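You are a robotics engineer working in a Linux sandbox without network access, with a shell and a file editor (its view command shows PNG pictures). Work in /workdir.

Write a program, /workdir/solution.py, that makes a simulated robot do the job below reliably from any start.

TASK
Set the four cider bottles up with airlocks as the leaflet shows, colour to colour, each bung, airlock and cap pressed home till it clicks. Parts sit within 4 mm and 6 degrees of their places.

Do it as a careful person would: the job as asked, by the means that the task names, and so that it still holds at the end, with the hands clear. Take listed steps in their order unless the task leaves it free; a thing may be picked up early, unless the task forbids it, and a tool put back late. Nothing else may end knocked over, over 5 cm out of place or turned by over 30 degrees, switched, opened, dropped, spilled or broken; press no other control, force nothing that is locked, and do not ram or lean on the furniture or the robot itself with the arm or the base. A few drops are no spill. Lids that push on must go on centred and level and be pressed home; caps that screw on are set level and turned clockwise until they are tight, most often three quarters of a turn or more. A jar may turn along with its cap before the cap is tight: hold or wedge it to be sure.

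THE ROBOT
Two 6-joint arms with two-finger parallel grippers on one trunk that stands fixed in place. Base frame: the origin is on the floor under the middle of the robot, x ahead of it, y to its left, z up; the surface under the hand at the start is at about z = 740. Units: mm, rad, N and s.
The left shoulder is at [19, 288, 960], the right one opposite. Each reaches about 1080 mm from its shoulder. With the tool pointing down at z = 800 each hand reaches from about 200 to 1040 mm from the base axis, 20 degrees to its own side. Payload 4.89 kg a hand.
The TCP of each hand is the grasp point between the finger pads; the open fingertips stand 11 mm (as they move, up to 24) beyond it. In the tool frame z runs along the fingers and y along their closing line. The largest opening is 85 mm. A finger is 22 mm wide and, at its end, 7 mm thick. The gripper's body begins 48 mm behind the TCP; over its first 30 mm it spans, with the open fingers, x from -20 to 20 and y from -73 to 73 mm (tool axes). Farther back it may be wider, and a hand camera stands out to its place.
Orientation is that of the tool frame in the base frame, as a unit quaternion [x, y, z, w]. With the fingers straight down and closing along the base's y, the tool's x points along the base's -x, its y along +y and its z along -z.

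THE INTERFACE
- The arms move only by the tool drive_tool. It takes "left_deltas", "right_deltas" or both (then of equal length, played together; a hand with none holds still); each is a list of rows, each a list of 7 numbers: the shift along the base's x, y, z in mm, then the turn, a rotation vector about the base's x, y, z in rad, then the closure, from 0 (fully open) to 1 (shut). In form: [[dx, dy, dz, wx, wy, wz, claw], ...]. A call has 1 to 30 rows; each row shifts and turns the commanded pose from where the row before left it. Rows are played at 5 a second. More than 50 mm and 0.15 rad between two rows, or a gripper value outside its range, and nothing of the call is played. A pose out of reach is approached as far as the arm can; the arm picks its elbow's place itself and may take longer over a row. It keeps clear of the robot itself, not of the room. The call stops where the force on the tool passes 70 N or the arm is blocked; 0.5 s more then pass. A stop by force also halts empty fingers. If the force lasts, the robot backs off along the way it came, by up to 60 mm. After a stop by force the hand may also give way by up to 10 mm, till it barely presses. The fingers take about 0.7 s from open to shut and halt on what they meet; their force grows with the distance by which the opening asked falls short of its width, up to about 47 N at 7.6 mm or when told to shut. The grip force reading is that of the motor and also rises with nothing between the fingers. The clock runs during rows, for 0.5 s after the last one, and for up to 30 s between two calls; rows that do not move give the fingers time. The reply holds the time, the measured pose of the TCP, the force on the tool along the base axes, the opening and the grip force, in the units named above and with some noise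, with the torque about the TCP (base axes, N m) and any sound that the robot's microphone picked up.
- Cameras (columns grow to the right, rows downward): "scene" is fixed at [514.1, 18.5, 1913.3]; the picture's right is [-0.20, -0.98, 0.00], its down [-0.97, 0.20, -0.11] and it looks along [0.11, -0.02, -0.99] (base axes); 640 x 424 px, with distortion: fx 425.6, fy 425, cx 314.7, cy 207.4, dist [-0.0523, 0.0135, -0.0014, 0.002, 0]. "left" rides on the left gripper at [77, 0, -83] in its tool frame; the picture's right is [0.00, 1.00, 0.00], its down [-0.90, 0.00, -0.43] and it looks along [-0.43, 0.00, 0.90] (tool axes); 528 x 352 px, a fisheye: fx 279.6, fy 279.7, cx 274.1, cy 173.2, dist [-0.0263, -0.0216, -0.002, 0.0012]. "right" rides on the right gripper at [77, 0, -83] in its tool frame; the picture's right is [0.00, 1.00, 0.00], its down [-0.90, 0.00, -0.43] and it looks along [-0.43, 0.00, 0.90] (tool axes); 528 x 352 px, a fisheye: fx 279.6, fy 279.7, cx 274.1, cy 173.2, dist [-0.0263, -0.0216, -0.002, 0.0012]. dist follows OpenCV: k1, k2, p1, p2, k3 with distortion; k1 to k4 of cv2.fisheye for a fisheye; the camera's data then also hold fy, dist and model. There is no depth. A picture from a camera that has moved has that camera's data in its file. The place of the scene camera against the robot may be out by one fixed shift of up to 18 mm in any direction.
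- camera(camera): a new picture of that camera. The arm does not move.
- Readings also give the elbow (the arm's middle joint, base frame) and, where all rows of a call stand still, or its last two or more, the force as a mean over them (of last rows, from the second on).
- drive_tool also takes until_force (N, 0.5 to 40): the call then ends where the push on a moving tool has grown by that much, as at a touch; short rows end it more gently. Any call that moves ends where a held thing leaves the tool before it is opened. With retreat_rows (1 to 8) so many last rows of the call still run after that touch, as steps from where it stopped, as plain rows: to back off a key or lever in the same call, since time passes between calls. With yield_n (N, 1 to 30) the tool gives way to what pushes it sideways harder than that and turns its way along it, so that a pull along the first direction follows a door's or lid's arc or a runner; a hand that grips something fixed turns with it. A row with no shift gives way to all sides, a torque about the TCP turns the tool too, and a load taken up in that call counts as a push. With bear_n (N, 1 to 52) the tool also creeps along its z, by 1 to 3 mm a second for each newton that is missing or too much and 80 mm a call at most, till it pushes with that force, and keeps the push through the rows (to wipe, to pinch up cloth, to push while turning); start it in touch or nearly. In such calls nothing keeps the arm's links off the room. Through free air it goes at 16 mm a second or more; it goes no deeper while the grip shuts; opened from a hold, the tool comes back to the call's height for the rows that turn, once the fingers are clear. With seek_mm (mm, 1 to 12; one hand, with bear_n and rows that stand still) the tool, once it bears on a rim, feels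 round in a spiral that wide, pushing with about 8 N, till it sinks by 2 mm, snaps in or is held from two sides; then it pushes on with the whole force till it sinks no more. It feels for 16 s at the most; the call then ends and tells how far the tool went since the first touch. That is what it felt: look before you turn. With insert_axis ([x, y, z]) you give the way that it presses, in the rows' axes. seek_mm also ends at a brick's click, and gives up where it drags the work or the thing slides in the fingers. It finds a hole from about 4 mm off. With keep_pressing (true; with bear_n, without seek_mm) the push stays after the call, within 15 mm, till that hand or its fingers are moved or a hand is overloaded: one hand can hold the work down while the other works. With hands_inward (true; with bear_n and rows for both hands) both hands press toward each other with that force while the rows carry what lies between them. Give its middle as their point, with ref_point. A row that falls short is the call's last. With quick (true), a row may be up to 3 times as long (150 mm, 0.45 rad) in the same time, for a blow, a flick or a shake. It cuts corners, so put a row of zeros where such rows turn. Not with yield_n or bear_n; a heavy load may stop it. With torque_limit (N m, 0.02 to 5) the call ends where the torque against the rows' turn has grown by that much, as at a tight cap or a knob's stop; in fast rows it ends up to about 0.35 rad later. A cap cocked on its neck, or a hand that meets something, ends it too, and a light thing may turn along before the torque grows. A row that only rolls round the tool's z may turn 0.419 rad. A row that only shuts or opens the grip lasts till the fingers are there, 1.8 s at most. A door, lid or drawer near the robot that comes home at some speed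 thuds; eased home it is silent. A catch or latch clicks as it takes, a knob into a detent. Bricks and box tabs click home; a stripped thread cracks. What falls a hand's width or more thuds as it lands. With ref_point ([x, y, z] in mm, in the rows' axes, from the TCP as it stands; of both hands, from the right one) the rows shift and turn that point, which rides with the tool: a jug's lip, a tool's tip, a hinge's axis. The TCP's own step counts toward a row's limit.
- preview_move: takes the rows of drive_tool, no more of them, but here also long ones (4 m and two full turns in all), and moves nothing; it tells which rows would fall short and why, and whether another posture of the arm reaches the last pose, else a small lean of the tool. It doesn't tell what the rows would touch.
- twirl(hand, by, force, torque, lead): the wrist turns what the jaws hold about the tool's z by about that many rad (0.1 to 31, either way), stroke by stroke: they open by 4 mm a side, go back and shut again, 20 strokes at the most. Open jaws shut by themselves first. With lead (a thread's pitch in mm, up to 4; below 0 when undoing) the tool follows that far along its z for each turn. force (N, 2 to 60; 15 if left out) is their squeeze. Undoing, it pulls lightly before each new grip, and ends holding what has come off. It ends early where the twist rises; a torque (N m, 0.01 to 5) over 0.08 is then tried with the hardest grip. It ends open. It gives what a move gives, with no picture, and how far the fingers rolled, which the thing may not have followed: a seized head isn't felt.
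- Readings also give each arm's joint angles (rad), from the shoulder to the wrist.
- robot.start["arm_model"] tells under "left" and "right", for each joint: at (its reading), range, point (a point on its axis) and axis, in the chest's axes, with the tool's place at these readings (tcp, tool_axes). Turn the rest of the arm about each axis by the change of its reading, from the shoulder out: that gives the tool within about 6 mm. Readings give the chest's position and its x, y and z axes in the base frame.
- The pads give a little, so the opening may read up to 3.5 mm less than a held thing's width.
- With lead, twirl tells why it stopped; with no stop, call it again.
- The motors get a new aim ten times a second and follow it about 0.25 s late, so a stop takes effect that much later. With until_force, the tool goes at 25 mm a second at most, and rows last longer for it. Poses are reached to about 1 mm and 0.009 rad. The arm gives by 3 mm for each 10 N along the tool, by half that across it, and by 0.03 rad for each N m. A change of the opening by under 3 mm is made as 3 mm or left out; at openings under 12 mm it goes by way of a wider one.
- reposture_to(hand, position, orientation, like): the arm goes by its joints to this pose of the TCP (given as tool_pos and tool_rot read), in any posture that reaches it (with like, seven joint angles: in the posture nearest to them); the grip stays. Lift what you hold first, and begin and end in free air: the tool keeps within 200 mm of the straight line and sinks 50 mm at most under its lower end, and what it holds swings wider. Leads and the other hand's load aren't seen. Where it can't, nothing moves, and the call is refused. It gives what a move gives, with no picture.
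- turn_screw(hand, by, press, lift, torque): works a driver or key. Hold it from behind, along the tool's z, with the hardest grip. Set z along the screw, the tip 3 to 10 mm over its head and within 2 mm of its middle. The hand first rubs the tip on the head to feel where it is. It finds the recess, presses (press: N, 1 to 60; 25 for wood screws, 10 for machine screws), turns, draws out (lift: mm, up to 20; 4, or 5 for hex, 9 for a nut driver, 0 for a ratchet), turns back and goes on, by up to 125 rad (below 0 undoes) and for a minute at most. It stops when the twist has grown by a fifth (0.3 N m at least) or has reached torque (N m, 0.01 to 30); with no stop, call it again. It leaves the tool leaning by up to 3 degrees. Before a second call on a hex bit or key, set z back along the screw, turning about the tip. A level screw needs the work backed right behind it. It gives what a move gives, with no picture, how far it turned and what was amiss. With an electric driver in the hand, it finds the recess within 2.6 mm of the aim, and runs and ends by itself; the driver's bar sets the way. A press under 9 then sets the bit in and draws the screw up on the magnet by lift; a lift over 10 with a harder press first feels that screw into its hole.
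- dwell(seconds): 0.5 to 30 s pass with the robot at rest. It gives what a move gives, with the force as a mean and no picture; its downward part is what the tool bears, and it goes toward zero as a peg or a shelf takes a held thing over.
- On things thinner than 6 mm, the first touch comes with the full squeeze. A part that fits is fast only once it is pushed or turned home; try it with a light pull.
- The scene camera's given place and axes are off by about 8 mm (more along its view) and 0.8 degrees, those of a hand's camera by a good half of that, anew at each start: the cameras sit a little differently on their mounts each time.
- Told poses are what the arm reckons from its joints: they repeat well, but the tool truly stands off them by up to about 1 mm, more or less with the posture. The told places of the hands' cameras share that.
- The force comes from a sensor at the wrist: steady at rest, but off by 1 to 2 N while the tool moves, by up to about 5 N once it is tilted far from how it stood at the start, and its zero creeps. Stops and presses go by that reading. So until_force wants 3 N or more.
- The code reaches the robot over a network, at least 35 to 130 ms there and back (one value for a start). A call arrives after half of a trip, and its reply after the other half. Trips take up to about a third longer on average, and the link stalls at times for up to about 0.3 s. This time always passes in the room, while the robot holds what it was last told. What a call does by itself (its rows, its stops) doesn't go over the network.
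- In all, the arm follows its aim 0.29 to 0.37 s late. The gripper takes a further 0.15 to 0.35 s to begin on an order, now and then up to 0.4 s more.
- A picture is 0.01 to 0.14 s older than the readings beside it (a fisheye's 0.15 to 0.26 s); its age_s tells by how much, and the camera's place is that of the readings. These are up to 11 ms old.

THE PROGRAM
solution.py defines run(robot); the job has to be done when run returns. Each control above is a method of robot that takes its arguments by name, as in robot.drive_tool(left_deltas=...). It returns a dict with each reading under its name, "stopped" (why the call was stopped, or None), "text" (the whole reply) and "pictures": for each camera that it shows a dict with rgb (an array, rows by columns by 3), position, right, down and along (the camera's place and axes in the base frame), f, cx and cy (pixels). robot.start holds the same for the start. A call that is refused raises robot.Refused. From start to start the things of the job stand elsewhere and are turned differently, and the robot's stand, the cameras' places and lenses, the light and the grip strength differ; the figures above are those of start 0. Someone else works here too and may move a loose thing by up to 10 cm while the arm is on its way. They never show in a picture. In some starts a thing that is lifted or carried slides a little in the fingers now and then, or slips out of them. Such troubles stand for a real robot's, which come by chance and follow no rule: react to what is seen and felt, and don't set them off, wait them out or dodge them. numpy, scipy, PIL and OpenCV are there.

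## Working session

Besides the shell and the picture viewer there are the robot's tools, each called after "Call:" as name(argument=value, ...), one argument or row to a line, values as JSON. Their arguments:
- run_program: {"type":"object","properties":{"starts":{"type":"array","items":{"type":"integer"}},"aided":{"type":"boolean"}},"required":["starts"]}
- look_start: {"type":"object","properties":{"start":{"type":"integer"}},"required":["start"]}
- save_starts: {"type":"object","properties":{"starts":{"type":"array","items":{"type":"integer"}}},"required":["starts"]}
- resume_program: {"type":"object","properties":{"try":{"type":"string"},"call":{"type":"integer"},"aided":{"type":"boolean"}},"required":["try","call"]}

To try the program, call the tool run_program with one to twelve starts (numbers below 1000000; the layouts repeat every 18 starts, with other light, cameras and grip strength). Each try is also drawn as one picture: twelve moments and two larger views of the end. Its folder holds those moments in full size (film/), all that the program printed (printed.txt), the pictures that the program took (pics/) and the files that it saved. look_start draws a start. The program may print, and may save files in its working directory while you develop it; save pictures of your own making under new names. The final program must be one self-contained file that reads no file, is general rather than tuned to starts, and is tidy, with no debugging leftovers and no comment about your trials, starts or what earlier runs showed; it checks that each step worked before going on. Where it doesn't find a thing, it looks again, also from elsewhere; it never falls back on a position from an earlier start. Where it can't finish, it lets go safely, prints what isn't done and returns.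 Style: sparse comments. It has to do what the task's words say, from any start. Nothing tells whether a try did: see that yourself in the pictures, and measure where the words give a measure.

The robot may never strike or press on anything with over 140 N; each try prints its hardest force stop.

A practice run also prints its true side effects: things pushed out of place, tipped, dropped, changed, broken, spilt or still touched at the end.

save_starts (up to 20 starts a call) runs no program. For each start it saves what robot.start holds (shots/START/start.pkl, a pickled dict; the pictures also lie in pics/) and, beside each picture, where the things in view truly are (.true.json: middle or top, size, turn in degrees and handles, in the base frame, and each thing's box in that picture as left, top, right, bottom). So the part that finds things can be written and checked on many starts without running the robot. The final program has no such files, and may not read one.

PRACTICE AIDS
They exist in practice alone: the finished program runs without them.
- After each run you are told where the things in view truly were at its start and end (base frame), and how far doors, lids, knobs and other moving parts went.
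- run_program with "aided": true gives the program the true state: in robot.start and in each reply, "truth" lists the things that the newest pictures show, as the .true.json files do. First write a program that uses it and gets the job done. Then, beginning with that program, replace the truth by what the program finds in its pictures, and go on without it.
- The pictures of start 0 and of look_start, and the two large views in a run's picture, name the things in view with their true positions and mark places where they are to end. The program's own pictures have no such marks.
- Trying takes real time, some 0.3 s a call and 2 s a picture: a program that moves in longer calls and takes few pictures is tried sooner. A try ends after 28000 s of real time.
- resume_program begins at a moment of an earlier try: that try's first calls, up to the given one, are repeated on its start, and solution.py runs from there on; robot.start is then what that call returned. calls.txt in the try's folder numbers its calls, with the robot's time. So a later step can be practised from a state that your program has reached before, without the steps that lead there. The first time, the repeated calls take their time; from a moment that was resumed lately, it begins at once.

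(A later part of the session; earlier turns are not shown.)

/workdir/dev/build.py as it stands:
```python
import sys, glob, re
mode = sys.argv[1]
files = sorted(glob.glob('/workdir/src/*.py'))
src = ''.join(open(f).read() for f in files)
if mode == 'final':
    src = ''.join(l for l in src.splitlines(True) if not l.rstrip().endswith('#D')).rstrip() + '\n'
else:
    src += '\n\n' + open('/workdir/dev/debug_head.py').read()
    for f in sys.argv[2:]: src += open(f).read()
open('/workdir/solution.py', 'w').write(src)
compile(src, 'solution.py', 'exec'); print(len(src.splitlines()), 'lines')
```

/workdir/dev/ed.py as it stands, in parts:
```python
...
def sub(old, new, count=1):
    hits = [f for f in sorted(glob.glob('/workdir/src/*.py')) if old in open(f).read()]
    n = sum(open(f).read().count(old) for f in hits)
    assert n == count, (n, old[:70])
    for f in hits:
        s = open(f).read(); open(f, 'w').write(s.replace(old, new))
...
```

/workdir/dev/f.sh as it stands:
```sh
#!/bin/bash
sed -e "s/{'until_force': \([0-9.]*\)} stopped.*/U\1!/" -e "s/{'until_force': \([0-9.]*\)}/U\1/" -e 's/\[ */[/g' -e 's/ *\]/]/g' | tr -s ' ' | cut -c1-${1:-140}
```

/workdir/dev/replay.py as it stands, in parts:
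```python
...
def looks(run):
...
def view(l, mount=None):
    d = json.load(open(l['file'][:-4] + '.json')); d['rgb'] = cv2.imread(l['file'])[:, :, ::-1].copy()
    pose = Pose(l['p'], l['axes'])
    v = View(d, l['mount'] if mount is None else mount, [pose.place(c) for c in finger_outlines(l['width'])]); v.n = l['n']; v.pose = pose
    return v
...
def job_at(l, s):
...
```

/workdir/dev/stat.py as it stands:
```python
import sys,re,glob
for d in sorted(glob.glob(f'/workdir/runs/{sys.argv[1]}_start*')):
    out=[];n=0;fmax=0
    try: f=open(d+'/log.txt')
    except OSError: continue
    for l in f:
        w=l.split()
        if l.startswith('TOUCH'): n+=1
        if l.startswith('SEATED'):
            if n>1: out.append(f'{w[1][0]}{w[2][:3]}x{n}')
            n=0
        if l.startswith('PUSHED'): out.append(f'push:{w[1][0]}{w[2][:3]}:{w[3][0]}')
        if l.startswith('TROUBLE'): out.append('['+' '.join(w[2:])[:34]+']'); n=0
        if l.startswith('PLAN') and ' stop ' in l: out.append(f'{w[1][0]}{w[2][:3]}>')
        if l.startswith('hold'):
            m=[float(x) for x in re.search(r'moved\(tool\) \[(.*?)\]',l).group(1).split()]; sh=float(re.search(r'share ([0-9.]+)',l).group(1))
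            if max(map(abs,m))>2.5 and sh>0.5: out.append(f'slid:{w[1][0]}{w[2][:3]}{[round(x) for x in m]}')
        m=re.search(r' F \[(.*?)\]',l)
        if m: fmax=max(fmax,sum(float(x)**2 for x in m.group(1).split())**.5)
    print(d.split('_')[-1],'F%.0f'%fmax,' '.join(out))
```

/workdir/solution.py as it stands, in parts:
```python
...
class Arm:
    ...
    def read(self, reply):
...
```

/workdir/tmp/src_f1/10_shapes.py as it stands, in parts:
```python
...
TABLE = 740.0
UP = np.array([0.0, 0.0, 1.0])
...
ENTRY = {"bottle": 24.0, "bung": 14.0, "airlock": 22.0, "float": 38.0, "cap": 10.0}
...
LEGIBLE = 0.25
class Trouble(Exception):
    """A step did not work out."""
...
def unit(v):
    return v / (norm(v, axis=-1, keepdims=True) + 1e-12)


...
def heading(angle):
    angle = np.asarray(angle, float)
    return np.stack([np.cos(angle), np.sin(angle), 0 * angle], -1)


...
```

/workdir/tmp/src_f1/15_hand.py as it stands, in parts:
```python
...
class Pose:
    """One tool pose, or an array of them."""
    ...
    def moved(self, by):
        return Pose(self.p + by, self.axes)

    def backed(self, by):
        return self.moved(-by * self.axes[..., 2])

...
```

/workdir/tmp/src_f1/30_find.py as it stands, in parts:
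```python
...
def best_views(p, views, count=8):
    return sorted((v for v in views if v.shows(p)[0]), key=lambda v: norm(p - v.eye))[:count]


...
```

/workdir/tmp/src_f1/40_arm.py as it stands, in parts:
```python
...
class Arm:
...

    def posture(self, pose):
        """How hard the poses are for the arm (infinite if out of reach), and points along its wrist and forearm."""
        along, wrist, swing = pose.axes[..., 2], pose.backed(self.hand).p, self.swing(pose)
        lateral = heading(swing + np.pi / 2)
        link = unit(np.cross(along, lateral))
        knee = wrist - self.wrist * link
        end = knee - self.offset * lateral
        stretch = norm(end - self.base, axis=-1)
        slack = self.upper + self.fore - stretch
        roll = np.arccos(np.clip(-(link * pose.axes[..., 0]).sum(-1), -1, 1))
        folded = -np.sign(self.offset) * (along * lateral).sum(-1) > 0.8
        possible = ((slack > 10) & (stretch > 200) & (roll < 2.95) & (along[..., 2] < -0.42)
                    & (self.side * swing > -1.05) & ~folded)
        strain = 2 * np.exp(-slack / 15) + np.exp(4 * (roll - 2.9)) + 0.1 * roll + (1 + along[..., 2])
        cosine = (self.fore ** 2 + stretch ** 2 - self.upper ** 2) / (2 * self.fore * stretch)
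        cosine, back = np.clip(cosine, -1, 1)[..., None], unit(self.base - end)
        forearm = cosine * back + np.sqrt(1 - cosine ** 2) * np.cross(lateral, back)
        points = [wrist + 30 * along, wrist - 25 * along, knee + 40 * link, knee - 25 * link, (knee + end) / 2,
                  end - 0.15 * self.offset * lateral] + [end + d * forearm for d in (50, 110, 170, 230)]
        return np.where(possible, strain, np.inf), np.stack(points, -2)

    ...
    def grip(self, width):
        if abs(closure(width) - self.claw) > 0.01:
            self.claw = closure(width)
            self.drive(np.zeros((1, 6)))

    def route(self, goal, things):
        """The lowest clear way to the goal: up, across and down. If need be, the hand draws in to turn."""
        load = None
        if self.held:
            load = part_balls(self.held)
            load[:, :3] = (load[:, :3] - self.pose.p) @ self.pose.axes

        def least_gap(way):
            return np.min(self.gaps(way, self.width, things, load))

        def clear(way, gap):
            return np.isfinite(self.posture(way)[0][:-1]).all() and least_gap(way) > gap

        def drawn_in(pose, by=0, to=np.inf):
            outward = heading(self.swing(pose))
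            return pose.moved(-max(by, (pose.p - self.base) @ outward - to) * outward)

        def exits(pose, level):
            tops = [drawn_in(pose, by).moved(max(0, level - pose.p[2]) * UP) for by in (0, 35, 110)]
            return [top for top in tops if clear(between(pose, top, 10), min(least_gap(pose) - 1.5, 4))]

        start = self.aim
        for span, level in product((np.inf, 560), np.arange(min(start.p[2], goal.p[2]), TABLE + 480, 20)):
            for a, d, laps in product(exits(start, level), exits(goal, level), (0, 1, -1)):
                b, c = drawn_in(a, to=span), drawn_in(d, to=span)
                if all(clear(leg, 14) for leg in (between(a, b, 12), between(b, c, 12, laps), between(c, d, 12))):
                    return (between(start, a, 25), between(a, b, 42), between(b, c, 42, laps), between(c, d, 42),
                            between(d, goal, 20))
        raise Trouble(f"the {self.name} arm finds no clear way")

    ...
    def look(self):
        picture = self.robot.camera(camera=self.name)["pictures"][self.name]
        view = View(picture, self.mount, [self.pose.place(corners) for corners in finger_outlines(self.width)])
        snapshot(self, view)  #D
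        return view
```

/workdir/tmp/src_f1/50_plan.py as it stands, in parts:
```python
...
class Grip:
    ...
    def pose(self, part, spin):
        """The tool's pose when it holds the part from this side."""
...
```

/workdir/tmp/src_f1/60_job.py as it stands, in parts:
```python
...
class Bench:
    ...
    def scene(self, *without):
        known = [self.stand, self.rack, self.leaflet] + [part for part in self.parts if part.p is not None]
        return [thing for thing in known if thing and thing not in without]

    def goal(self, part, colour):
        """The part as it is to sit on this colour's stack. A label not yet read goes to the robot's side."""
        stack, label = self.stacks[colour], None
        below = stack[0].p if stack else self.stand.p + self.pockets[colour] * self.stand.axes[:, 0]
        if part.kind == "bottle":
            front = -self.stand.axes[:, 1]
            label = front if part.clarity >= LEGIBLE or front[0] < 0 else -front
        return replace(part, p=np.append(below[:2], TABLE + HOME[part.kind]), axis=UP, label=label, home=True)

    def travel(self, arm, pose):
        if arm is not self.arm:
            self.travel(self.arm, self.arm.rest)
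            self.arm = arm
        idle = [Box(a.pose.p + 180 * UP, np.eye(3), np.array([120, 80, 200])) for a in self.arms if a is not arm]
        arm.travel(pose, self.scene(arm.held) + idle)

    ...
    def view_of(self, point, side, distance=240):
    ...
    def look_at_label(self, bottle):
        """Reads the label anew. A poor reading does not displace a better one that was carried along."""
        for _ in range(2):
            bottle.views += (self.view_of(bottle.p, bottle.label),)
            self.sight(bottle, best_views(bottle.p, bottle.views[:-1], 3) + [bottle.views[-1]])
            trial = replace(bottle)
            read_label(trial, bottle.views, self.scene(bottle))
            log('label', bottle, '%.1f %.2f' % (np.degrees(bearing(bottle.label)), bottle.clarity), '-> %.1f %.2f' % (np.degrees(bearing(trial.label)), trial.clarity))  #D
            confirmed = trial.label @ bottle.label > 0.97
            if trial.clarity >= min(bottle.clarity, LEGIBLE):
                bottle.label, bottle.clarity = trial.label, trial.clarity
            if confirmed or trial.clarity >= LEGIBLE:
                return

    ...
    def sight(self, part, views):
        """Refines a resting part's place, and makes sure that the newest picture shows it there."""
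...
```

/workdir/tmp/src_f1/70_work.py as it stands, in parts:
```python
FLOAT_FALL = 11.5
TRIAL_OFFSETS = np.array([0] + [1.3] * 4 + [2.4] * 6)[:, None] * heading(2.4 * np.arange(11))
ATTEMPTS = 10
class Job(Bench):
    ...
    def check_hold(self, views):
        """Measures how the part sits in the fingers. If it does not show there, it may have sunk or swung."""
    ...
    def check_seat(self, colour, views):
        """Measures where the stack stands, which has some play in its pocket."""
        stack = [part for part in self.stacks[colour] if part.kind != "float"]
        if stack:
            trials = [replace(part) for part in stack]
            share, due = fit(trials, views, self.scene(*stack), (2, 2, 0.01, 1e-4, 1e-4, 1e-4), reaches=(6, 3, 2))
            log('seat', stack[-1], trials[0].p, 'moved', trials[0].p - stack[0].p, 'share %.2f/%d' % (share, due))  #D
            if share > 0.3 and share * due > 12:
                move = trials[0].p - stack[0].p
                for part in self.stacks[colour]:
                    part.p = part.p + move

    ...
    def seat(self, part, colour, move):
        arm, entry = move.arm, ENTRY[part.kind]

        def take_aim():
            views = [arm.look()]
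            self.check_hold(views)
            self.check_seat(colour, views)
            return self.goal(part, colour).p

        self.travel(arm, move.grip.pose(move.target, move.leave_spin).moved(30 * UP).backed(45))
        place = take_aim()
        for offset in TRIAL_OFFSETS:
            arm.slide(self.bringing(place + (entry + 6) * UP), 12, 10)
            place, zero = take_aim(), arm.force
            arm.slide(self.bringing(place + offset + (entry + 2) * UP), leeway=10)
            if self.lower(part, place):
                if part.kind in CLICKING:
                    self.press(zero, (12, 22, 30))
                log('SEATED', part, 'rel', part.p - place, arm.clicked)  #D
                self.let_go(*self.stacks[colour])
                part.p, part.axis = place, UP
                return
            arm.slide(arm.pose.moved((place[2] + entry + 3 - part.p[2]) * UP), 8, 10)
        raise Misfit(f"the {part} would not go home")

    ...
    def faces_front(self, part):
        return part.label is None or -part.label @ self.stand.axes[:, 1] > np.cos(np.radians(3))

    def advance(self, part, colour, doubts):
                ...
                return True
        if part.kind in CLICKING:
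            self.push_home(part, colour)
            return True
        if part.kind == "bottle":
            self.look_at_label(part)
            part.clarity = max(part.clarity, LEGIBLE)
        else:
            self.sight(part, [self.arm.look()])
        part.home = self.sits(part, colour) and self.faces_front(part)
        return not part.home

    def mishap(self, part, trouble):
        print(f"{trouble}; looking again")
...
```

```bash
cd /workdir/dev && python - <<'E'
from ed import *
# 1 allowance
sub('''    def posture(self, pose):
''','''    def posture(self, pose, allowance=0):
''')
sub('''        folded = -np.sign(self.offset) * (along * lateral).sum(-1) > 0.8
        possible = ((slack > 10) & (stretch > 200) & (roll < 2.95) & (along[..., 2] < -0.42)
                    & (self.side * swing > -1.05) & ~folded)
''','''        fold = -np.sign(self.offset) * (along * lateral).sum(-1)
        margin = np.min([(slack - 10) / 50, stretch / 200 - 1, 2.95 - roll, -0.42 - along[..., 2],
                         self.side * swing + 1.05, 0.8 - fold], 0)
''')
sub('np.where(possible, strain, np.inf)','np.where(margin > -allowance, strain, np.inf)')
sub('''            return np.isfinite(self.posture(way)[0][:-1]).all() and least_gap(way) > gap''','''            return np.isfinite(self.posture(way, allowance)[0][:-1]).all() and least_gap(way) > gap''')
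sub('''        start = self.aim
        for span, level in product((np.inf, 560), np.arange(min(start.p[2], goal.p[2]), TABLE + 480, 20)):
''','''        start = self.aim
        levels = np.arange(min(start.p[2], goal.p[2]), TABLE + 480, 20)
        for allowance, span, level in product((0, 0.25), (np.inf, 560), levels):
''')
# 2 seat
sub('(2, 2, 0.01, 1e-4, 1e-4, 1e-4), reaches=(6, 3, 2))','(2, 2, 0.35, 1e-4, 1e-4, 1e-4), reaches=(6, 3, 2))')
sub('move = trials[0].p - stack[0].p\n','move = (trials[0].p - stack[0].p) * [1, 1, 0]\n')
sub('''TRIAL_OFFSETS = np.array([0] + [1.3] * 4 + [2.4] * 6)[:, None] * heading(2.4 * np.arange(11))''','''TRIAL_OFFSETS = np.repeat([0, 1.3, 2.4, 3.4], [1, 4, 5, 6])[:, None] * heading(2.4 * np.arange(16))''')
# 3 swing
sub('''        arm, entry = move.arm, ENTRY[part.kind]

        def take_aim():
            views = [arm.look()]
            self.check_hold(views)
''','''        arm, entry, planned = move.arm, ENTRY[part.kind], move.grip.pose(move.target, move.leave_spin)

        def take_aim():
            views = [arm.look()]
            self.check_hold(views)
            if part.axis @ arm.pose.axes @ planned.axes[2] < np.cos(0.25):
                raise Trouble(f"the {part} has swung in the fingers")
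''')
sub('self.travel(arm, move.grip.pose(move.target, move.leave_spin).moved(30 * UP).backed(45))','self.travel(arm, planned.moved(30 * UP).backed(45))')
# 4 sliver
sub('''            bottle.views += (self.view_of(bottle.p, bottle.label),)
            self.sight(bottle, best_views(bottle.p, bottle.views[:-1], 3) + [bottle.views[-1]])
''','''            view = self.view_of(bottle.p, bottle.label)
            if unit(view.eye - bottle.p)[2] > 0.9:  # from overhead the band is a mere sliver
                return
            self.sight(bottle, best_views(bottle.p, bottle.views, 3) + [view])
            bottle.views += (view,)
''')
sub('''        return part.label is None or -part.label @ self.stand.axes[:, 1] > np.cos(np.radians(3))''','''        return part.kind != "bottle" or (part.clarity >= LEGIBLE and -part.label @ self.stand.axes[:, 1] > np.cos(0.05))''')
sub('''        if part.kind == "bottle":
            self.look_at_label(part)
            part.clarity = max(part.clarity, LEGIBLE)
        else:
            self.sight(part, [self.arm.look()])
''','''        self.sight(part, [self.arm.look()])
        if part.kind == "bottle":
            self.look_at_label(part)
            part.clarity = max(part.clarity, LEGIBLE)
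''')
E
grep -n "label" ../src/60_job.py ../src/70_work.py | cut -c1-170
```

```text
../src/60_job.py:24:        """The part as it is to sit on this colour's stack. A label not yet read goes to the robot's side."""
../src/60_job.py:25:        stack, label = self.stacks[colour], None
../src/60_job.py:29:            label = front if part.clarity >= LEGIBLE or front[0] < 0 else -front
../src/60_job.py:30:        return replace(part, p=np.append(below[:2], TABLE + HOME[part.kind]), axis=UP, label=label, home=True)
../src/60_job.py:94:                        read_label(part, views, self.scene())
../src/60_job.py:107:    def look_at_label(self, bottle):
../src/60_job.py:108:        """Reads the label anew. A poor reading does not displace a better one that was carried along."""
../src/60_job.py:110:            view = self.view_of(bottle.p, bottle.label)
../src/60_job.py:116:            read_label(trial, bottle.views, self.scene(bottle))
../src/60_job.py:117:            log('label', bottle, '%.1f %.2f' % (np.degrees(bearing(bottle.label)), bottle.clarity), '-> %.1f %.2f' % (np.degrees(bearing(trial.label)
../src/60_job.py:118:            confirmed = trial.label @ bottle.label > 0.97
../src/60_job.py:120:                bottle.label, bottle.clarity = trial.label, trial.clarity
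../src/60_job.py:135:        trials = [replace(goal, p=goal.p + share * ENTRY[part.kind] * UP, label=None) for share in (0, 0.5, 1)]
../src/70_work.py:212:        return part.kind != "bottle" or (part.clarity >= LEGIBLE and -part.label @ self.stand.axes[:, 1] > np.cos(0.05))
../src/70_work.py:225:            self.look_at_label(part)
../src/70_work.py:240:            self.look_at_label(part)
```

```bash
cd /workdir && python dev/build.py dev && cd dev && cat > t_r.py <<'E'
from replay import *
import time
L=looks('019_start15648'); l=L[max(L)]; j=job_at(l,15648); a=j.arms[1]
a.pose=a.aim=Pose(np.array([736.3,-51.2,948.9]),l['axes']); a.width=59.8
print(l['axes'][:,2], a.posture(a.pose)[0], a.posture(a.pose,.25)[0])
t=time.time()
for leg in a.route(a.rest,j.scene()): print(leg.p[-1], leg.axes[-1][:,2])
print(time.time()-t)
E
python t_r.py; for i in 1 3 5; do python t_plan.py $i 2>&1 | tail -3; done
```

```text
1591 lines
[ 0.86  0.31 -0.4 ] inf 0.6047809572128461
[736.3 -51.2 948.9] [ 0.86  0.31 -0.4 ]
[736.3 -51.2 948.9] [ 0.86  0.31 -0.4 ]
[ 420. -560. 1100.] [ 0.  0. -1.]
[ 420. -560. 1100.] [ 0.  0. -1.]
[ 420. -560. 1100.] [ 0.  0. -1.]
0.35579514503479004
1 71s [5, 5, 5, 5] rbot:l+45(6.7) gbot:l-45(8.5) ybot:l+15(1.2) rbun:l+45(2.8) gbun:l+30(1.4) rair:r-45(2.0) gair:r+45(1.4) yair:r+120(8.8)> yair:l+45(1.5) bair:r+60(3.2)
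3 41s [5, 5, 5, 5] rair:r+45(1.6) yair:r+60(2.6) bair:r+60(4.2) wflo:r+15(1.0)
5 77s [5, 5, 5, 5] ybot:r+30(1.9) bbot:l+30(1.6) rair:r+105(8.5)> rair:l+45(1.5) gair:r+60(4.0) yair:r+45(1.7) bair:r+45(1.8)
```

Call:
run_program(
  starts=[15648,214957,85035,163884,729115,728563],
)

```text
start 15648: the program ran to its end; ended at 1219 s after 777 calls; force stops 0; side effects: none; picture: runs/020_start15648/film.png
truly, at the start (base frame, mm): bottle stand middle [805.0, 100.0, 758.0], turned -90.0 degrees; red label bottle middle [867.0, 552.0, 805.0], turned 120.0 degrees; white float middle [625.0, -148.0, 758.0], turned -5.0 degrees; green label bottle middle [664.0, 649.0, 805.0], turned -33.0 degrees; white float middle [589.0, 279.0, 758.0], turned -23.0 degrees; yellow label bottle middle [579.0, 475.0, 805.0], turned 95.0 degrees; white float middle [913.0, 189.0, 758.0], turned 108.0 degrees; blue label bottle middle [691.0, 291.0, 805.0], turned 57.0 degrees; white float middle [594.0, -73.0, 758.0], turned -43.0 degrees; red bung middle [635.0, 152.0, 753.0], turned -170.0 degrees; red airlock middle [726.0, -393.0, 757.0], turned -172.0 degrees; red dust cap middle [979.0, -65.0, 746.0], turned 115.0 degrees; green bung middle [605.0, 225.0, 753.0], turned 94.0 degrees; green airlock middle [668.0, -225.0, 757.0], turned -92.0 degrees; green dust cap middle [689.0, -146.0, 746.0], turned 90.0 degrees; yellow bung middle [832.0, 330.0, 753.0], turned 111.0 degrees
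truly, at the end (base frame, mm): bottle stand middle [805.0, 100.0, 758.0], turned -90.0 degrees; red label bottle middle [805.0, 226.0, 817.0], turned -90.0 degrees; white float middle [807.0, -26.0, 930.0], turned 8.0 degrees; green label bottle middle [805.0, 142.0, 817.0], turned -89.0 degrees; white float middle [804.0, 142.0, 930.0], turned -34.0 degrees; yellow label bottle middle [805.0, 58.0, 817.0], turned -90.0 degrees; white float middle [803.0, 225.0, 930.0], turned -171.0 degrees; blue label bottle middle [806.0, -26.0, 817.0], turned -91.0 degrees; white float middle [803.0, 58.0, 930.0], turned -31.0 degrees; red bung middle [805.0, 226.0, 881.0], turned -147.0 degrees; red airlock middle [805.0, 226.0, 911.0], turned -150.0 degrees; red dust cap middle [805.0, 226.0, 948.0], turned 85.0 degrees; green bung middle [805.0, 142.0, 881.0], turned 134.0 degrees; green airlock middle [805.0, 142.0, 911.0], turned -150.0 degrees; green dust cap middle [805.0, 142.0, 948.0], turned 110.0 degrees; yellow bung middle [805.0, 58.0, 881.0], turned 160.0 degrees
All four bottles are set up.

start 214957: the program ran to its end; ended at 1322 s after 792 calls; force stops 0; side effects: none; picture: runs/020_start214957/film.png
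truly, at the start (base frame, mm): bottle stand middle [861.0, -52.0, 758.0], turned 109.0 degrees; red label bottle middle [828.0, 392.0, 805.0], turned -60.0 degrees; white float middle [691.0, -159.0, 758.0], turned 34.0 degrees; green label bottle middle [1095.0, 234.0, 805.0], turned 29.0 degrees; white float middle [627.0, 111.0, 758.0], turned -162.0 degrees; yellow label bottle middle [945.0, 259.0, 805.0], turned -101.0 degrees; white float middle [644.0, -402.0, 758.0], turned -69.0 degrees; blue label bottle middle [818.0, 281.0, 805.0], turned -115.0 degrees; white float middle [641.0, 186.0, 758.0], turned -158.0 degrees; red bung middle [729.0, 416.0, 753.0], turned 111.0 degrees; red airlock middle [648.0, -526.0, 757.0], turned -19.0 degrees; red dust cap middle [650.0, 24.0, 746.0], turned 64.0 degrees; green bung middle [659.0, 408.0, 753.0], turned -156.0 degrees; green airlock middle [731.0, -321.0, 757.0], turned -100.0 degrees; green dust cap middle [722.0, -430.0, 746.0], turned 155.0 degrees; yellow bung middle [735.0, 224.0, 753.0], turned -94.0 degrees
truly, at the end (base frame, mm): bottle stand middle [862.0, -52.0, 758.0], turned 109.0 degrees; red label bottle middle [904.0, -171.0, 817.0], turned 110.0 degrees; white float middle [904.0, -170.0, 930.0], turned 34.0 degrees; green label bottle middle [877.0, -92.0, 817.0], turned 108.0 degrees; yellow label bottle middle [849.0, -12.0, 817.0], turned 110.0 degrees; white float middle [820.0, 68.0, 930.0], turned -30.0 degrees; blue label bottle middle [821.0, 67.0, 817.0], turned 110.0 degrees; red bung middle [904.0, -171.0, 881.0], turned 76.0 degrees; red airlock middle [904.0, -171.0, 911.0], turned -100.0 degrees; red dust cap middle [904.0, -171.0, 948.0], turned 44.0 degrees; green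 bung middle [877.0, -92.0, 881.0], turned 163.0 degrees; green airlock middle [877.0, -92.0, 911.0], turned -180.0 degrees; green dust cap middle [877.0, -92.0, 948.0], turned 175.0 degrees; yellow bung middle [849.0, -12.0, 881.0], turned -103.0 degrees; yellow airlock middle [849.0, -12.0, 911.0], turned 169.0 degrees; yellow dust cap middle [849.0, -12.0, 948.0], turned 109.0 degrees
the blue bottle is no longer there; looking again
All four bottles are set up.

start 85035: the program ran to its end; ended at 1111 s after 732 calls; force stops 0; side effects: none; picture: runs/020_start85035/film.png
truly, at the start (base frame, mm): bottle stand middle [705.0, 0.0, 758.0], turned -90.0 degrees; red label bottle middle [904.0, 345.0, 805.0], turned -137.0 degrees; white float middle [493.0, 217.0, 758.0], turned 28.0 degrees; green label bottle middle [624.0, 453.0, 805.0], turned 180.0 degrees; white float middle [462.0, 103.0, 758.0], turned 98.0 degrees; yellow label bottle middle [814.0, 101.0, 805.0], turned 104.0 degrees; white float middle [616.0, -33.0, 758.0], turned -171.0 degrees; blue label bottle middle [554.0, 58.0, 805.0], turned 134.0 degrees; white float middle [611.0, -73.0, 758.0], turned -173.0 degrees; red bung middle [514.0, 268.0, 753.0], turned -86.0 degrees; red airlock middle [564.0, -256.0, 757.0], turned 43.0 degrees; red dust cap middle [594.0, -171.0, 746.0], turned -33.0 degrees; green bung middle [550.0, 200.0, 753.0], turned 127.0 degrees; green airlock middle [655.0, -482.0, 779.0], turned -4.0 degrees; green dust cap middle [469.0, -183.0, 746.0], turned -132.0 degrees; yellow bung middle [550.0, 373.0, 753.0], turned -151.0 degrees
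truly, at the end (base frame, mm): bottle stand middle [706.0, 0.0, 758.0], turned -90.0 degrees; red label bottle middle [705.0, 126.0, 817.0], turned -90.0 degrees; white float middle [706.0, -125.0, 930.0], turned -12.0 degrees; green label bottle middle [705.0, 41.0, 817.0], turned -89.0 degrees; white float middle [706.0, -42.0, 930.0], turned 79.0 degrees; yellow label bottle middle [706.0, -43.0, 817.0], turned -89.0 degrees; white float middle [706.0, 126.0, 930.0], turned -156.0 degrees; blue label bottle middle [706.0, -126.0, 817.0], turned -90.0 degrees; white float middle [707.0, 42.0, 930.0], turned 176.0 degrees; red bung middle [705.0, 126.0, 881.0], turned -136.0 degrees; red airlock middle [705.0, 126.0, 911.0], turned -150.0 degrees; red dust cap middle [705.0, 126.0, 948.0], turned -23.0 degrees; green bung middle [705.0, 41.0, 881.0], turned 122.0 degrees; green airlock middle [705.0, 41.0, 911.0], turned 25.0 degrees; green dust cap middle [705.0, 41.0, 948.0], turned -103.0 degrees; yellow bung middle [706.0, -43.0, 881.0], turned 169.0 degrees
the white float is no longer there; looking again
All four bottles are set up.

start 163884: the program ran to its end; ended at 1419 s after 829 calls; force stops 0; side effects: none; picture: runs/020_start163884/film.png
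truly, at the start (base frame, mm): bottle stand middle [805.0, 100.0, 758.0], turned -90.0 degrees; red label bottle middle [563.0, 504.0, 805.0], turned 126.0 degrees; white float middle [611.0, 192.0, 758.0], turned 48.0 degrees; green label bottle middle [754.0, 467.0, 805.0], turned -107.0 degrees; white float middle [925.0, 126.0, 758.0], turned 99.0 degrees; yellow label bottle middle [885.0, 400.0, 805.0], turned -87.0 degrees; white float middle [690.0, 246.0, 758.0], turned 66.0 degrees; blue label bottle middle [762.0, 340.0, 805.0], turned -166.0 degrees; white float middle [657.0, -56.0, 758.0], turned -53.0 degrees; red bung middle [836.0, 491.0, 753.0], turned 12.0 degrees; red airlock middle [580.0, -118.0, 757.0], turned -103.0 degrees; red dust cap middle [891.0, 8.0, 746.0], turned -98.0 degrees; green bung middle [641.0, 45.0, 753.0], turned -6.0 degrees; green airlock middle [911.0, -234.0, 757.0], turned -111.0 degrees; green dust cap middle [721.0, -359.0, 746.0], turned -50.0 degrees; yellow bung middle [650.0, 433.0, 753.0], turned -83.0 degrees
truly, at the end (base frame, mm): bottle stand middle [806.0, 100.0, 758.0], turned -90.0 degrees; red label bottle middle [806.0, 226.0, 817.0], turned -89.0 degrees; white float middle [807.0, -26.0, 930.0], turned 29.0 degrees; green label bottle middle [805.0, 141.0, 817.0], turned -89.0 degrees; white float middle [806.0, 142.0, 930.0], turned 169.0 degrees; yellow label bottle middle [806.0, 57.0, 817.0], turned -92.0 degrees; white float middle [806.0, 225.0, 930.0], turned 64.0 degrees; blue label bottle middle [806.0, -26.0, 817.0], turned -90.0 degrees; white float middle [805.0, 57.0, 930.0], turned -43.0 degrees; red bung middle [806.0, 226.0, 881.0], turned -1.0 degrees; red airlock middle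 [806.0, 226.0, 911.0], turned -150.0 degrees; red dust cap middle [806.0, 226.0, 948.0], turned -102.0 degrees; green bung middle [805.0, 141.0, 881.0], turned 3.0 degrees; green airlock middle [805.0, 141.0, 911.0], turned -166.0 degrees; green dust cap middle [805.0, 141.0, 948.0], turned -3.0 degrees; yellow bung middle [806.0, 57.0, 881.0], turned -114.0 degrees
the green bottle is no longer there; looking again
All four bottles are set up.

start 729115: the program ran to its end; ended at 1262 s after 781 calls; force stops 0; side effects: none; picture: runs/020_start729115/film.png
truly, at the start (base frame, mm): bottle stand middle [856.0, 118.0, 758.0], turned -88.0 degrees; red label bottle middle [873.0, 479.0, 805.0], turned 178.0 degrees; white float middle [645.0, 258.0, 758.0], turned 104.0 degrees; green label bottle middle [900.0, 626.0, 805.0], turned -166.0 degrees; white float middle [771.0, 25.0, 758.0], turned -96.0 degrees; yellow label bottle middle [931.0, 360.0, 805.0], turned 66.0 degrees; white float middle [762.0, 83.0, 758.0], turned 80.0 degrees; blue label bottle middle [773.0, 373.0, 805.0], turned -46.0 degrees; white float middle [937.0, 138.0, 758.0], turned -95.0 degrees; red bung middle [661.0, 481.0, 753.0], turned -110.0 degrees; red airlock middle [745.0, -176.0, 757.0], turned 159.0 degrees; red dust cap middle [603.0, -84.0, 746.0], turned -30.0 degrees; green bung middle [767.0, 462.0, 753.0], turned -116.0 degrees; green airlock middle [938.0, -127.0, 757.0], turned -73.0 degrees; green dust cap middle [665.0, -338.0, 746.0], turned 179.0 degrees; yellow bung middle [732.0, 563.0, 753.0], turned -46.0 degrees
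truly, at the end (base frame, mm): bottle stand middle [857.0, 118.0, 758.0], turned -88.0 degrees; red label bottle middle [855.0, 243.0, 817.0], turned -88.0 degrees; white float middle [861.0, -6.0, 930.0], turned 84.0 degrees; green label bottle middle [856.0, 159.0, 817.0], turned -88.0 degrees; white float middle [856.0, 160.0, 930.0], turned -109.0 degrees; yellow label bottle middle [859.0, 77.0, 817.0], turned -89.0 degrees; white float middle [855.0, 243.0, 930.0], turned 102.0 degrees; blue label bottle middle [860.0, -8.0, 817.0], turned -88.0 degrees; white float middle [859.0, 77.0, 930.0], turned -108.0 degrees; red bung middle [855.0, 243.0, 881.0], turned -130.0 degrees; red airlock middle [855.0, 243.0, 911.0], turned -140.0 degrees; red dust cap middle [855.0, 243.0, 948.0], turned 1.0 degrees; green bung middle [856.0, 159.0, 881.0], turned -137.0 degrees; green airlock middle [856.0, 159.0, 911.0], turned -147.0 degrees; green dust cap middle [856.0, 159.0, 948.0], turned -141.0 degrees; yellow bung middle [859.0, 77.0, 881.0], turned -79.0 degrees
the yellow bottle is not in the hand; looking again
All four bottles are set up.

start 728563: the program ran to its end; ended at 1150 s after 745 calls; force stops 0; side effects: none; picture: runs/020_start728563/film.png
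truly, at the start (base frame, mm): bottle stand middle [757.0, 100.0, 758.0], turned -92.0 degrees; red label bottle middle [796.0, 509.0, 805.0], turned -128.0 degrees; white float middle [574.0, 353.0, 758.0], turned 173.0 degrees; green label bottle middle [553.0, 128.0, 805.0], turned 146.0 degrees; white float middle [873.0, 226.0, 758.0], turned 12.0 degrees; yellow label bottle middle [845.0, 389.0, 805.0], turned -104.0 degrees; white float middle [606.0, 17.0, 758.0], turned 110.0 degrees; blue label bottle middle [553.0, 615.0, 805.0], turned 72.0 degrees; white float middle [523.0, -90.0, 758.0], turned 99.0 degrees; red bung middle [576.0, 483.0, 753.0], turned -129.0 degrees; red airlock middle [641.0, -185.0, 757.0], turned 161.0 degrees; red dust cap middle [872.0, -250.0, 746.0], turned 25.0 degrees; green bung middle [594.0, 244.0, 753.0], turned -170.0 degrees; green airlock middle [848.0, -160.0, 757.0], turned -71.0 degrees; green dust cap middle [899.0, -384.0, 746.0], turned 45.0 degrees; yellow bung middle [688.0, 466.0, 753.0], turned 160.0 degrees
truly, at the end (base frame, mm): bottle stand middle [758.0, 100.0, 758.0], turned -92.0 degrees; red label bottle middle [761.0, 226.0, 817.0], turned -91.0 degrees; white float middle [754.0, -25.0, 930.0], turned 144.0 degrees; green label bottle middle [760.0, 142.0, 817.0], turned -91.0 degrees; white float middle [761.0, 227.0, 930.0], turned 61.0 degrees; yellow label bottle middle [757.0, 58.0, 817.0], turned -92.0 degrees; white float middle [760.0, 142.0, 930.0], turned 133.0 degrees; blue label bottle middle [754.0, -25.0, 817.0], turned -92.0 degrees; white float middle [758.0, 58.0, 930.0], turned 122.0 degrees; red bung middle [761.0, 226.0, 881.0], turned -144.0 degrees; red airlock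 middle [761.0, 226.0, 911.0], turned -150.0 degrees; red dust cap middle [761.0, 226.0, 948.0], turned -36.0 degrees; green bung middle [760.0, 142.0, 881.0], turned -118.0 degrees; green airlock middle [760.0, 142.0, 911.0], turned -170.0 degrees; green dust cap middle [760.0, 142.0, 948.0], turned 85.0 degrees; yellow bung middle [757.0, 58.0, 881.0], turned 124.0 degrees
the green bung is no longer there; looking again
All four bottles are set up.
```

```bash
cd /workdir; python dev/stat.py 020; for r in 214957 85035 163884 729115 728563; do echo == $r; grep -v "^   \.[0-9]* t" runs/020_start$r/log.txt | grep -B4 -A5 TROUBLE | dev/f.sh 140; done
```

```text
start15648 F37 rbotx2 push:gbun:T push:ybun:T push:bbun:T rairx2 push:rair:T gairx2 push:gair:T yairx2 bairx2 push:bair:T
start163884 F36 bair> rcap> [green bottle is no longer there] push:bbun:T push:rair:T gair> push:gair:T yair> push:yair:T push:bair:T slid:bcap[3, 1, 0] bcapx9
start214957 F35 [blue bottle is no longer there] bbotx2 push:rbun:T push:bbun:T push:rair:T push:gair:T yair> push:bair:T
start728563 F45 rbotx2 push:rbun:T [green bung is no longer there] push:gbun:T push:ybun:T push:bbun:T push:gair:T push:yair:T bair>
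start729115 F45 wflo> [yellow bottle is not in the hand] bbotx2 push:rbun:T push:rair:T gair> push:yair:T
start85035 F44 ybotx2 push:ybun:T push:rair:T push:gair:T push:yair:T [white float is no longer there]
== 214957
 .254 look left
PLAN blue bottle [818. 281. 805.] left h54 w33 [0. 270. 270.] [820. 67. 817.] home 0.3
 .260 look left
sight blue bottle [818.13 281.12 805.] moved [0. 0. 0.] [0. -0. 1.] share 0.00/59 overlap 0.00/453
TROUBLE the blue bottle is no longer there
search blue bottle [818.13 281.12 740.]
 .266 look left
 .270 look left
 .274 look left
 .278 look left
== 85035
seat blue airlock [706.67 -125.59 817.36] moved [0.41 0.07 0.36] share 0.79/303
PLAN white float [616. -33. 758.] right h23 w21 [15. 50. 30.] [706. 126. 942.] home 1.0
 .518 look right
sight white float [616.43 -33.26 758.] moved [0. 0. 0.] [-0. -0. 1.] share 0.00/31 overlap 0.00/641
TROUBLE the white float is no longer there
search white float [616.43 -33.26 740.]
 .524 look right
 .528 look right
 .532 look right
 .536 look right
== 163884
 .171 look left
sight green bottle [752.6 466.69 805.] moved [-1.41 -1.74 -0.] [-0. -0. 1.] share 0.87/47 overlap 0.21/267
 .174 look left
sight green bottle [752.67 466.65 805.] moved [0.07 -0.04 -0.] [-0. -0. 1.] share 0.00/98 overlap 0.05/525
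TROUBLE the green bottle is no longer there
search green bottle [752.6 466.69 740.]
 .180 look left
 .184 look left
 .188 look left
 .192 look left
== 729115
 .217 look left
sight yellow bottle [857.64 77.6 817.] moved [0.09 0.03 0.] [-0. 0. 1.] share 0.79/84 overlap 0.55/631
 .220 look left
sight yellow bottle [857.49 77.49 817.] moved [-0.15 -0.11 0.] [0. 0. 1.] share 0.86/120 overlap 0.53/1121
TROUBLE the yellow bottle is not in the hand
 .229 look left
 .233 look left
on seat? yellow bottle [0.74 0.74 0.17] [array([-0.41, 0.57, 0.25]), array([-0.48, 0.57, 0.4]), array([0.19, 0.88, 22.88])]
 .237 look left
sight yellow bottle [857.37 77.79 817.4] moved [0.04 0.17 -0.] [-0.01 -0. 1.] share 0.93/88 overlap 0.65/1019
== 728563
seat red bung [760.25 226.35 817.35] moved [0.22 0.44 0.35] share 0.72/145
PLAN green bung [594. 244. 753.] left h14 w35 [0. 0. 350.] [759. 141. 881.] home 0.0
 .257 look left
sight green bung [593.71 244.23 753.] moved [0. 0. 0.] [-0. 0. 1.] share 0.00/95 overlap 0.00/2582
TROUBLE the green bung is no longer there
search green bung [593.71 244.23 740.]
 .264 look left
 .268 look left
 .272 look left
 .276 look left
```

View /workdir/runs/020_start214957/film.png

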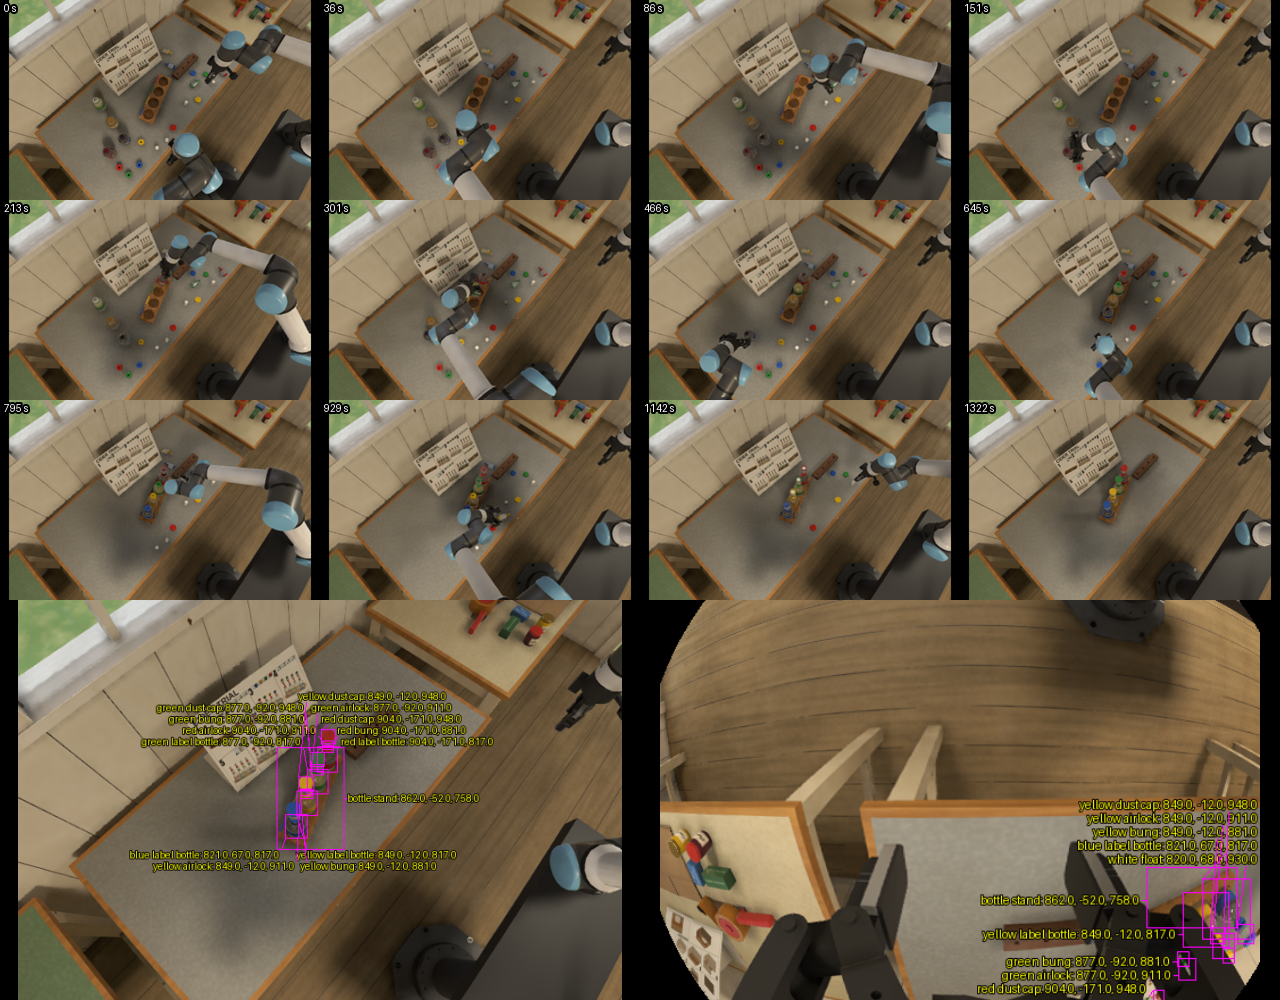

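```bash
cd /workdir && for r in 214957 85035 163884 728563; do grep -v "^   \.[0-9]* [tl]" runs/020_start$r/log.txt | grep -A2 TROUBLE | dev/f.sh 100|tail -2; done; sed -n '/PLAN blue cap/,$p' runs/020_start163884/log.txt | grep -v "^   \.[0-9]* t" | dev/f.sh 140 | head -60
```

```text
search blue bottle [818.13 281.12 740.]
found blue bottle [897.64 326.13 805.] [0. 0. 1.] 0.89 True
search white float [616.43 -33.26 740.]
found white float [539.56 -23.25 758.] [0. -0. 1.] 0.84 True
search green bottle [752.6 466.69 740.]
found green bottle [722.78 415.42 805.] [0. -0. 1.] 0.87 True
search green bung [593.71 244.23 740.]
found green bung [653.25 249.05 753.] [-0. 0. 1.] 0.87 True
PLAN blue cap [655. -120. 746.] right h9 w41 [15. 20. 20.] [805. -25. 948.] home 0.5
 .783 look right
sight blue cap [655.74 -118.99 746.] moved [0.46 0.6 -0.] [0. 0. 1.] share 0.95/88 overlap 0.96/3636
 .786 look right
sight blue cap [655.64 -118.8 746.] moved [-0.11 0.2 -0.] [0. 0. 1.] share 0.73/123 overlap 0.95/6551
 .792 look right
hold blue cap moved(tool) [-0.17 0.27 0.17] axis [0. -0. 1.] [0.02 0.01 1.] share 0.97 first 0.97 w 40.8
seat blue airlock [805.53 -24.9 817.06] moved [0.29 0. 0.06] share 0.66/206
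 .794 look right
hold blue cap moved(tool) [2.58 0.86 0.25] axis [-0. -0. 1.] [0.04 0.02 1.] share 0.75 first 0.75 w 40.3
seat blue airlock [805.05 -24.84 817.15] moved [-0.47 0.07 0.15] share 0.63/203
TOUCH blue cap True rel [-0.26 0.13 11.67]
TOUCH blue cap True rel [-0.46 0.13 11.67]
 .800 look right
hold blue cap moved(tool) [-1.94 -0.46 0.07] axis [-0. -0. 1.] [-0.01 -0.01 1.] share 0.89 first 0.89 w 40.3
seat blue airlock [805.27 -24.84 817.09] moved [0.21 -0.01 0.09] share 0.67/233
TOUCH blue cap True rel [-0.47 0.34 10.46]
TOUCH blue cap True rel [-0.77 0.34 10.06]
 .806 look right
hold blue cap moved(tool) [0.32 0.05 0.21] axis [0. -0. 1.] [-0. -0.01 1.] share 0.90 first 0.90 w 40.3
seat blue airlock [804.95 -24.88 817.26] moved [-0.32 -0.04 0.26] share 0.65/225
TOUCH blue cap True rel [0.14 -1.34 10.19]
TOUCH blue cap True rel [-0.16 -1.44 10.09]
 .812 look right
hold blue cap moved(tool) [-0.22 0.16 0.13] axis [0. -0. 1.] [-0. -0.01 1.] share 0.82 first 0.82 w 40.3
seat blue airlock [805.06 -24.82 817.25] moved [0.12 0.06 0.25] share 0.65/217
TOUCH blue cap True rel [0.75 1.17 10.03]
TOUCH blue cap True rel [0.55 1.17 10.03]
 .818 look right
hold blue cap moved(tool) [-0.32 -0.17 0.15] axis [0. 0. 1.] [-0. 0. 1.] share 0.87 first 0.87 w 40.3
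seat blue airlock [805.17 -24.9 817.12] moved [0.11 -0.07 0.12] share 0.63/222
TOUCH blue cap True rel [-1.33 -0.19 2.82]
SEATED blue cap rel [-0.38 0.42 1.09] True
```

```bash
cd /workdir && python dev/build.py final && rm -rf tmp/src_f2 && cp -r src tmp/src_f2 && cp solution.py tmp/solution_f2.py && awk 'length>120{print FILENAME": "FNR" "length}' solution.py; grep -n "#D\|log(\|_D\[\|pickle\|open(\|truth\|print(" solution.py; python -m pyflakes solution.py 2>&1 | head; python -c "import ast;ast.parse(open('solution.py').read())"; grep -c "#" solution.py; grep -n "#" solution.py | cut -c1-150; python - <<'E'
import random
random.seed(77)
print([(n,n%18) for n in (524916,149645,156176)])
print([18*random.randrange(1000,55000)+l for l in (1,2,4,5,6,9,10,14,15,16,17,3,7,12,13)])
E
```

```text
1543 lines
372:        tint = np.log(pixels[:, [0, 2]] / pixels[:, 1:2])
1439:                print(f"the {part} was not found")
1463:        print(f"{trouble}; looking again")
1533:        print(f"Not done: {', '.join(missing)}." if missing else "All four bottles are set up.")
1541:        print(f"Giving up: {trouble}.")
python3.13: No module named pyflakes
20
19:# Outlines of the turned parts about their middles: radius, height, look of the face that ends there.
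36:# Cylinders that enclose each part: radius, from height, to height.
39:# Height of each part's middle over the table once it is home.
41:# How far each part sinks into or over the one below it.
126:        if self.kind == "float" and self.axis[2] < 0.7:  # only its lit upper side stands out
296:# Hue, its tolerance (degrees), and the strengths at which a pixel starts to count and counts in full.
584:# Other ways to rest than upright: the upward part of the axis, and the height of the middle.
587:# From this hollowness on, an end counts as the open one.
589:# Heights at which a patch of paint may lie on each part.
752:# The robot rounds each row to these steps.
905:# Ways to hold each part: the heights on it that the pads stay over (from above) or under (from below),
906:# how far they stay back from its axis, its width there, and a cost.
948:    if kind == "airlock":  # by its two ends, for when it lies along something
1060:# Where the left hand surveys from: x, y, height over the table, heading and pitch. The right hand mirrors it.
1167:            if unit(view.eye - bottle.p)[2] > 0.9:  # from overhead the band is a mere sliver
1244:        for _ in range(1 if part.kind == "float" else 2):  # a float fades in the hand's shadow
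1273:        if part.kind == "bung" and arm.width < 32:  # squashed, it has no known outline
1337:        part.p = part.p - np.clip(proud - entry, 0, 12) * UP  # an early touch means that it hangs lower than thought
1382:        with suppress(Trouble):  # the robot may take the push for a hold, and stop as it ends
1522:        for kind, colour in product(KINDS, 2 * COLOURS):  # what fails gets a second turn after its fellows
[(524916, 0), (149645, 11), (156176, 8)]
[960661, 316118, 402448, 250763, 301686, 245817, 988336, 153734, 362841, 579796, 676133, 739155, 298537, 189606, 673753]
```

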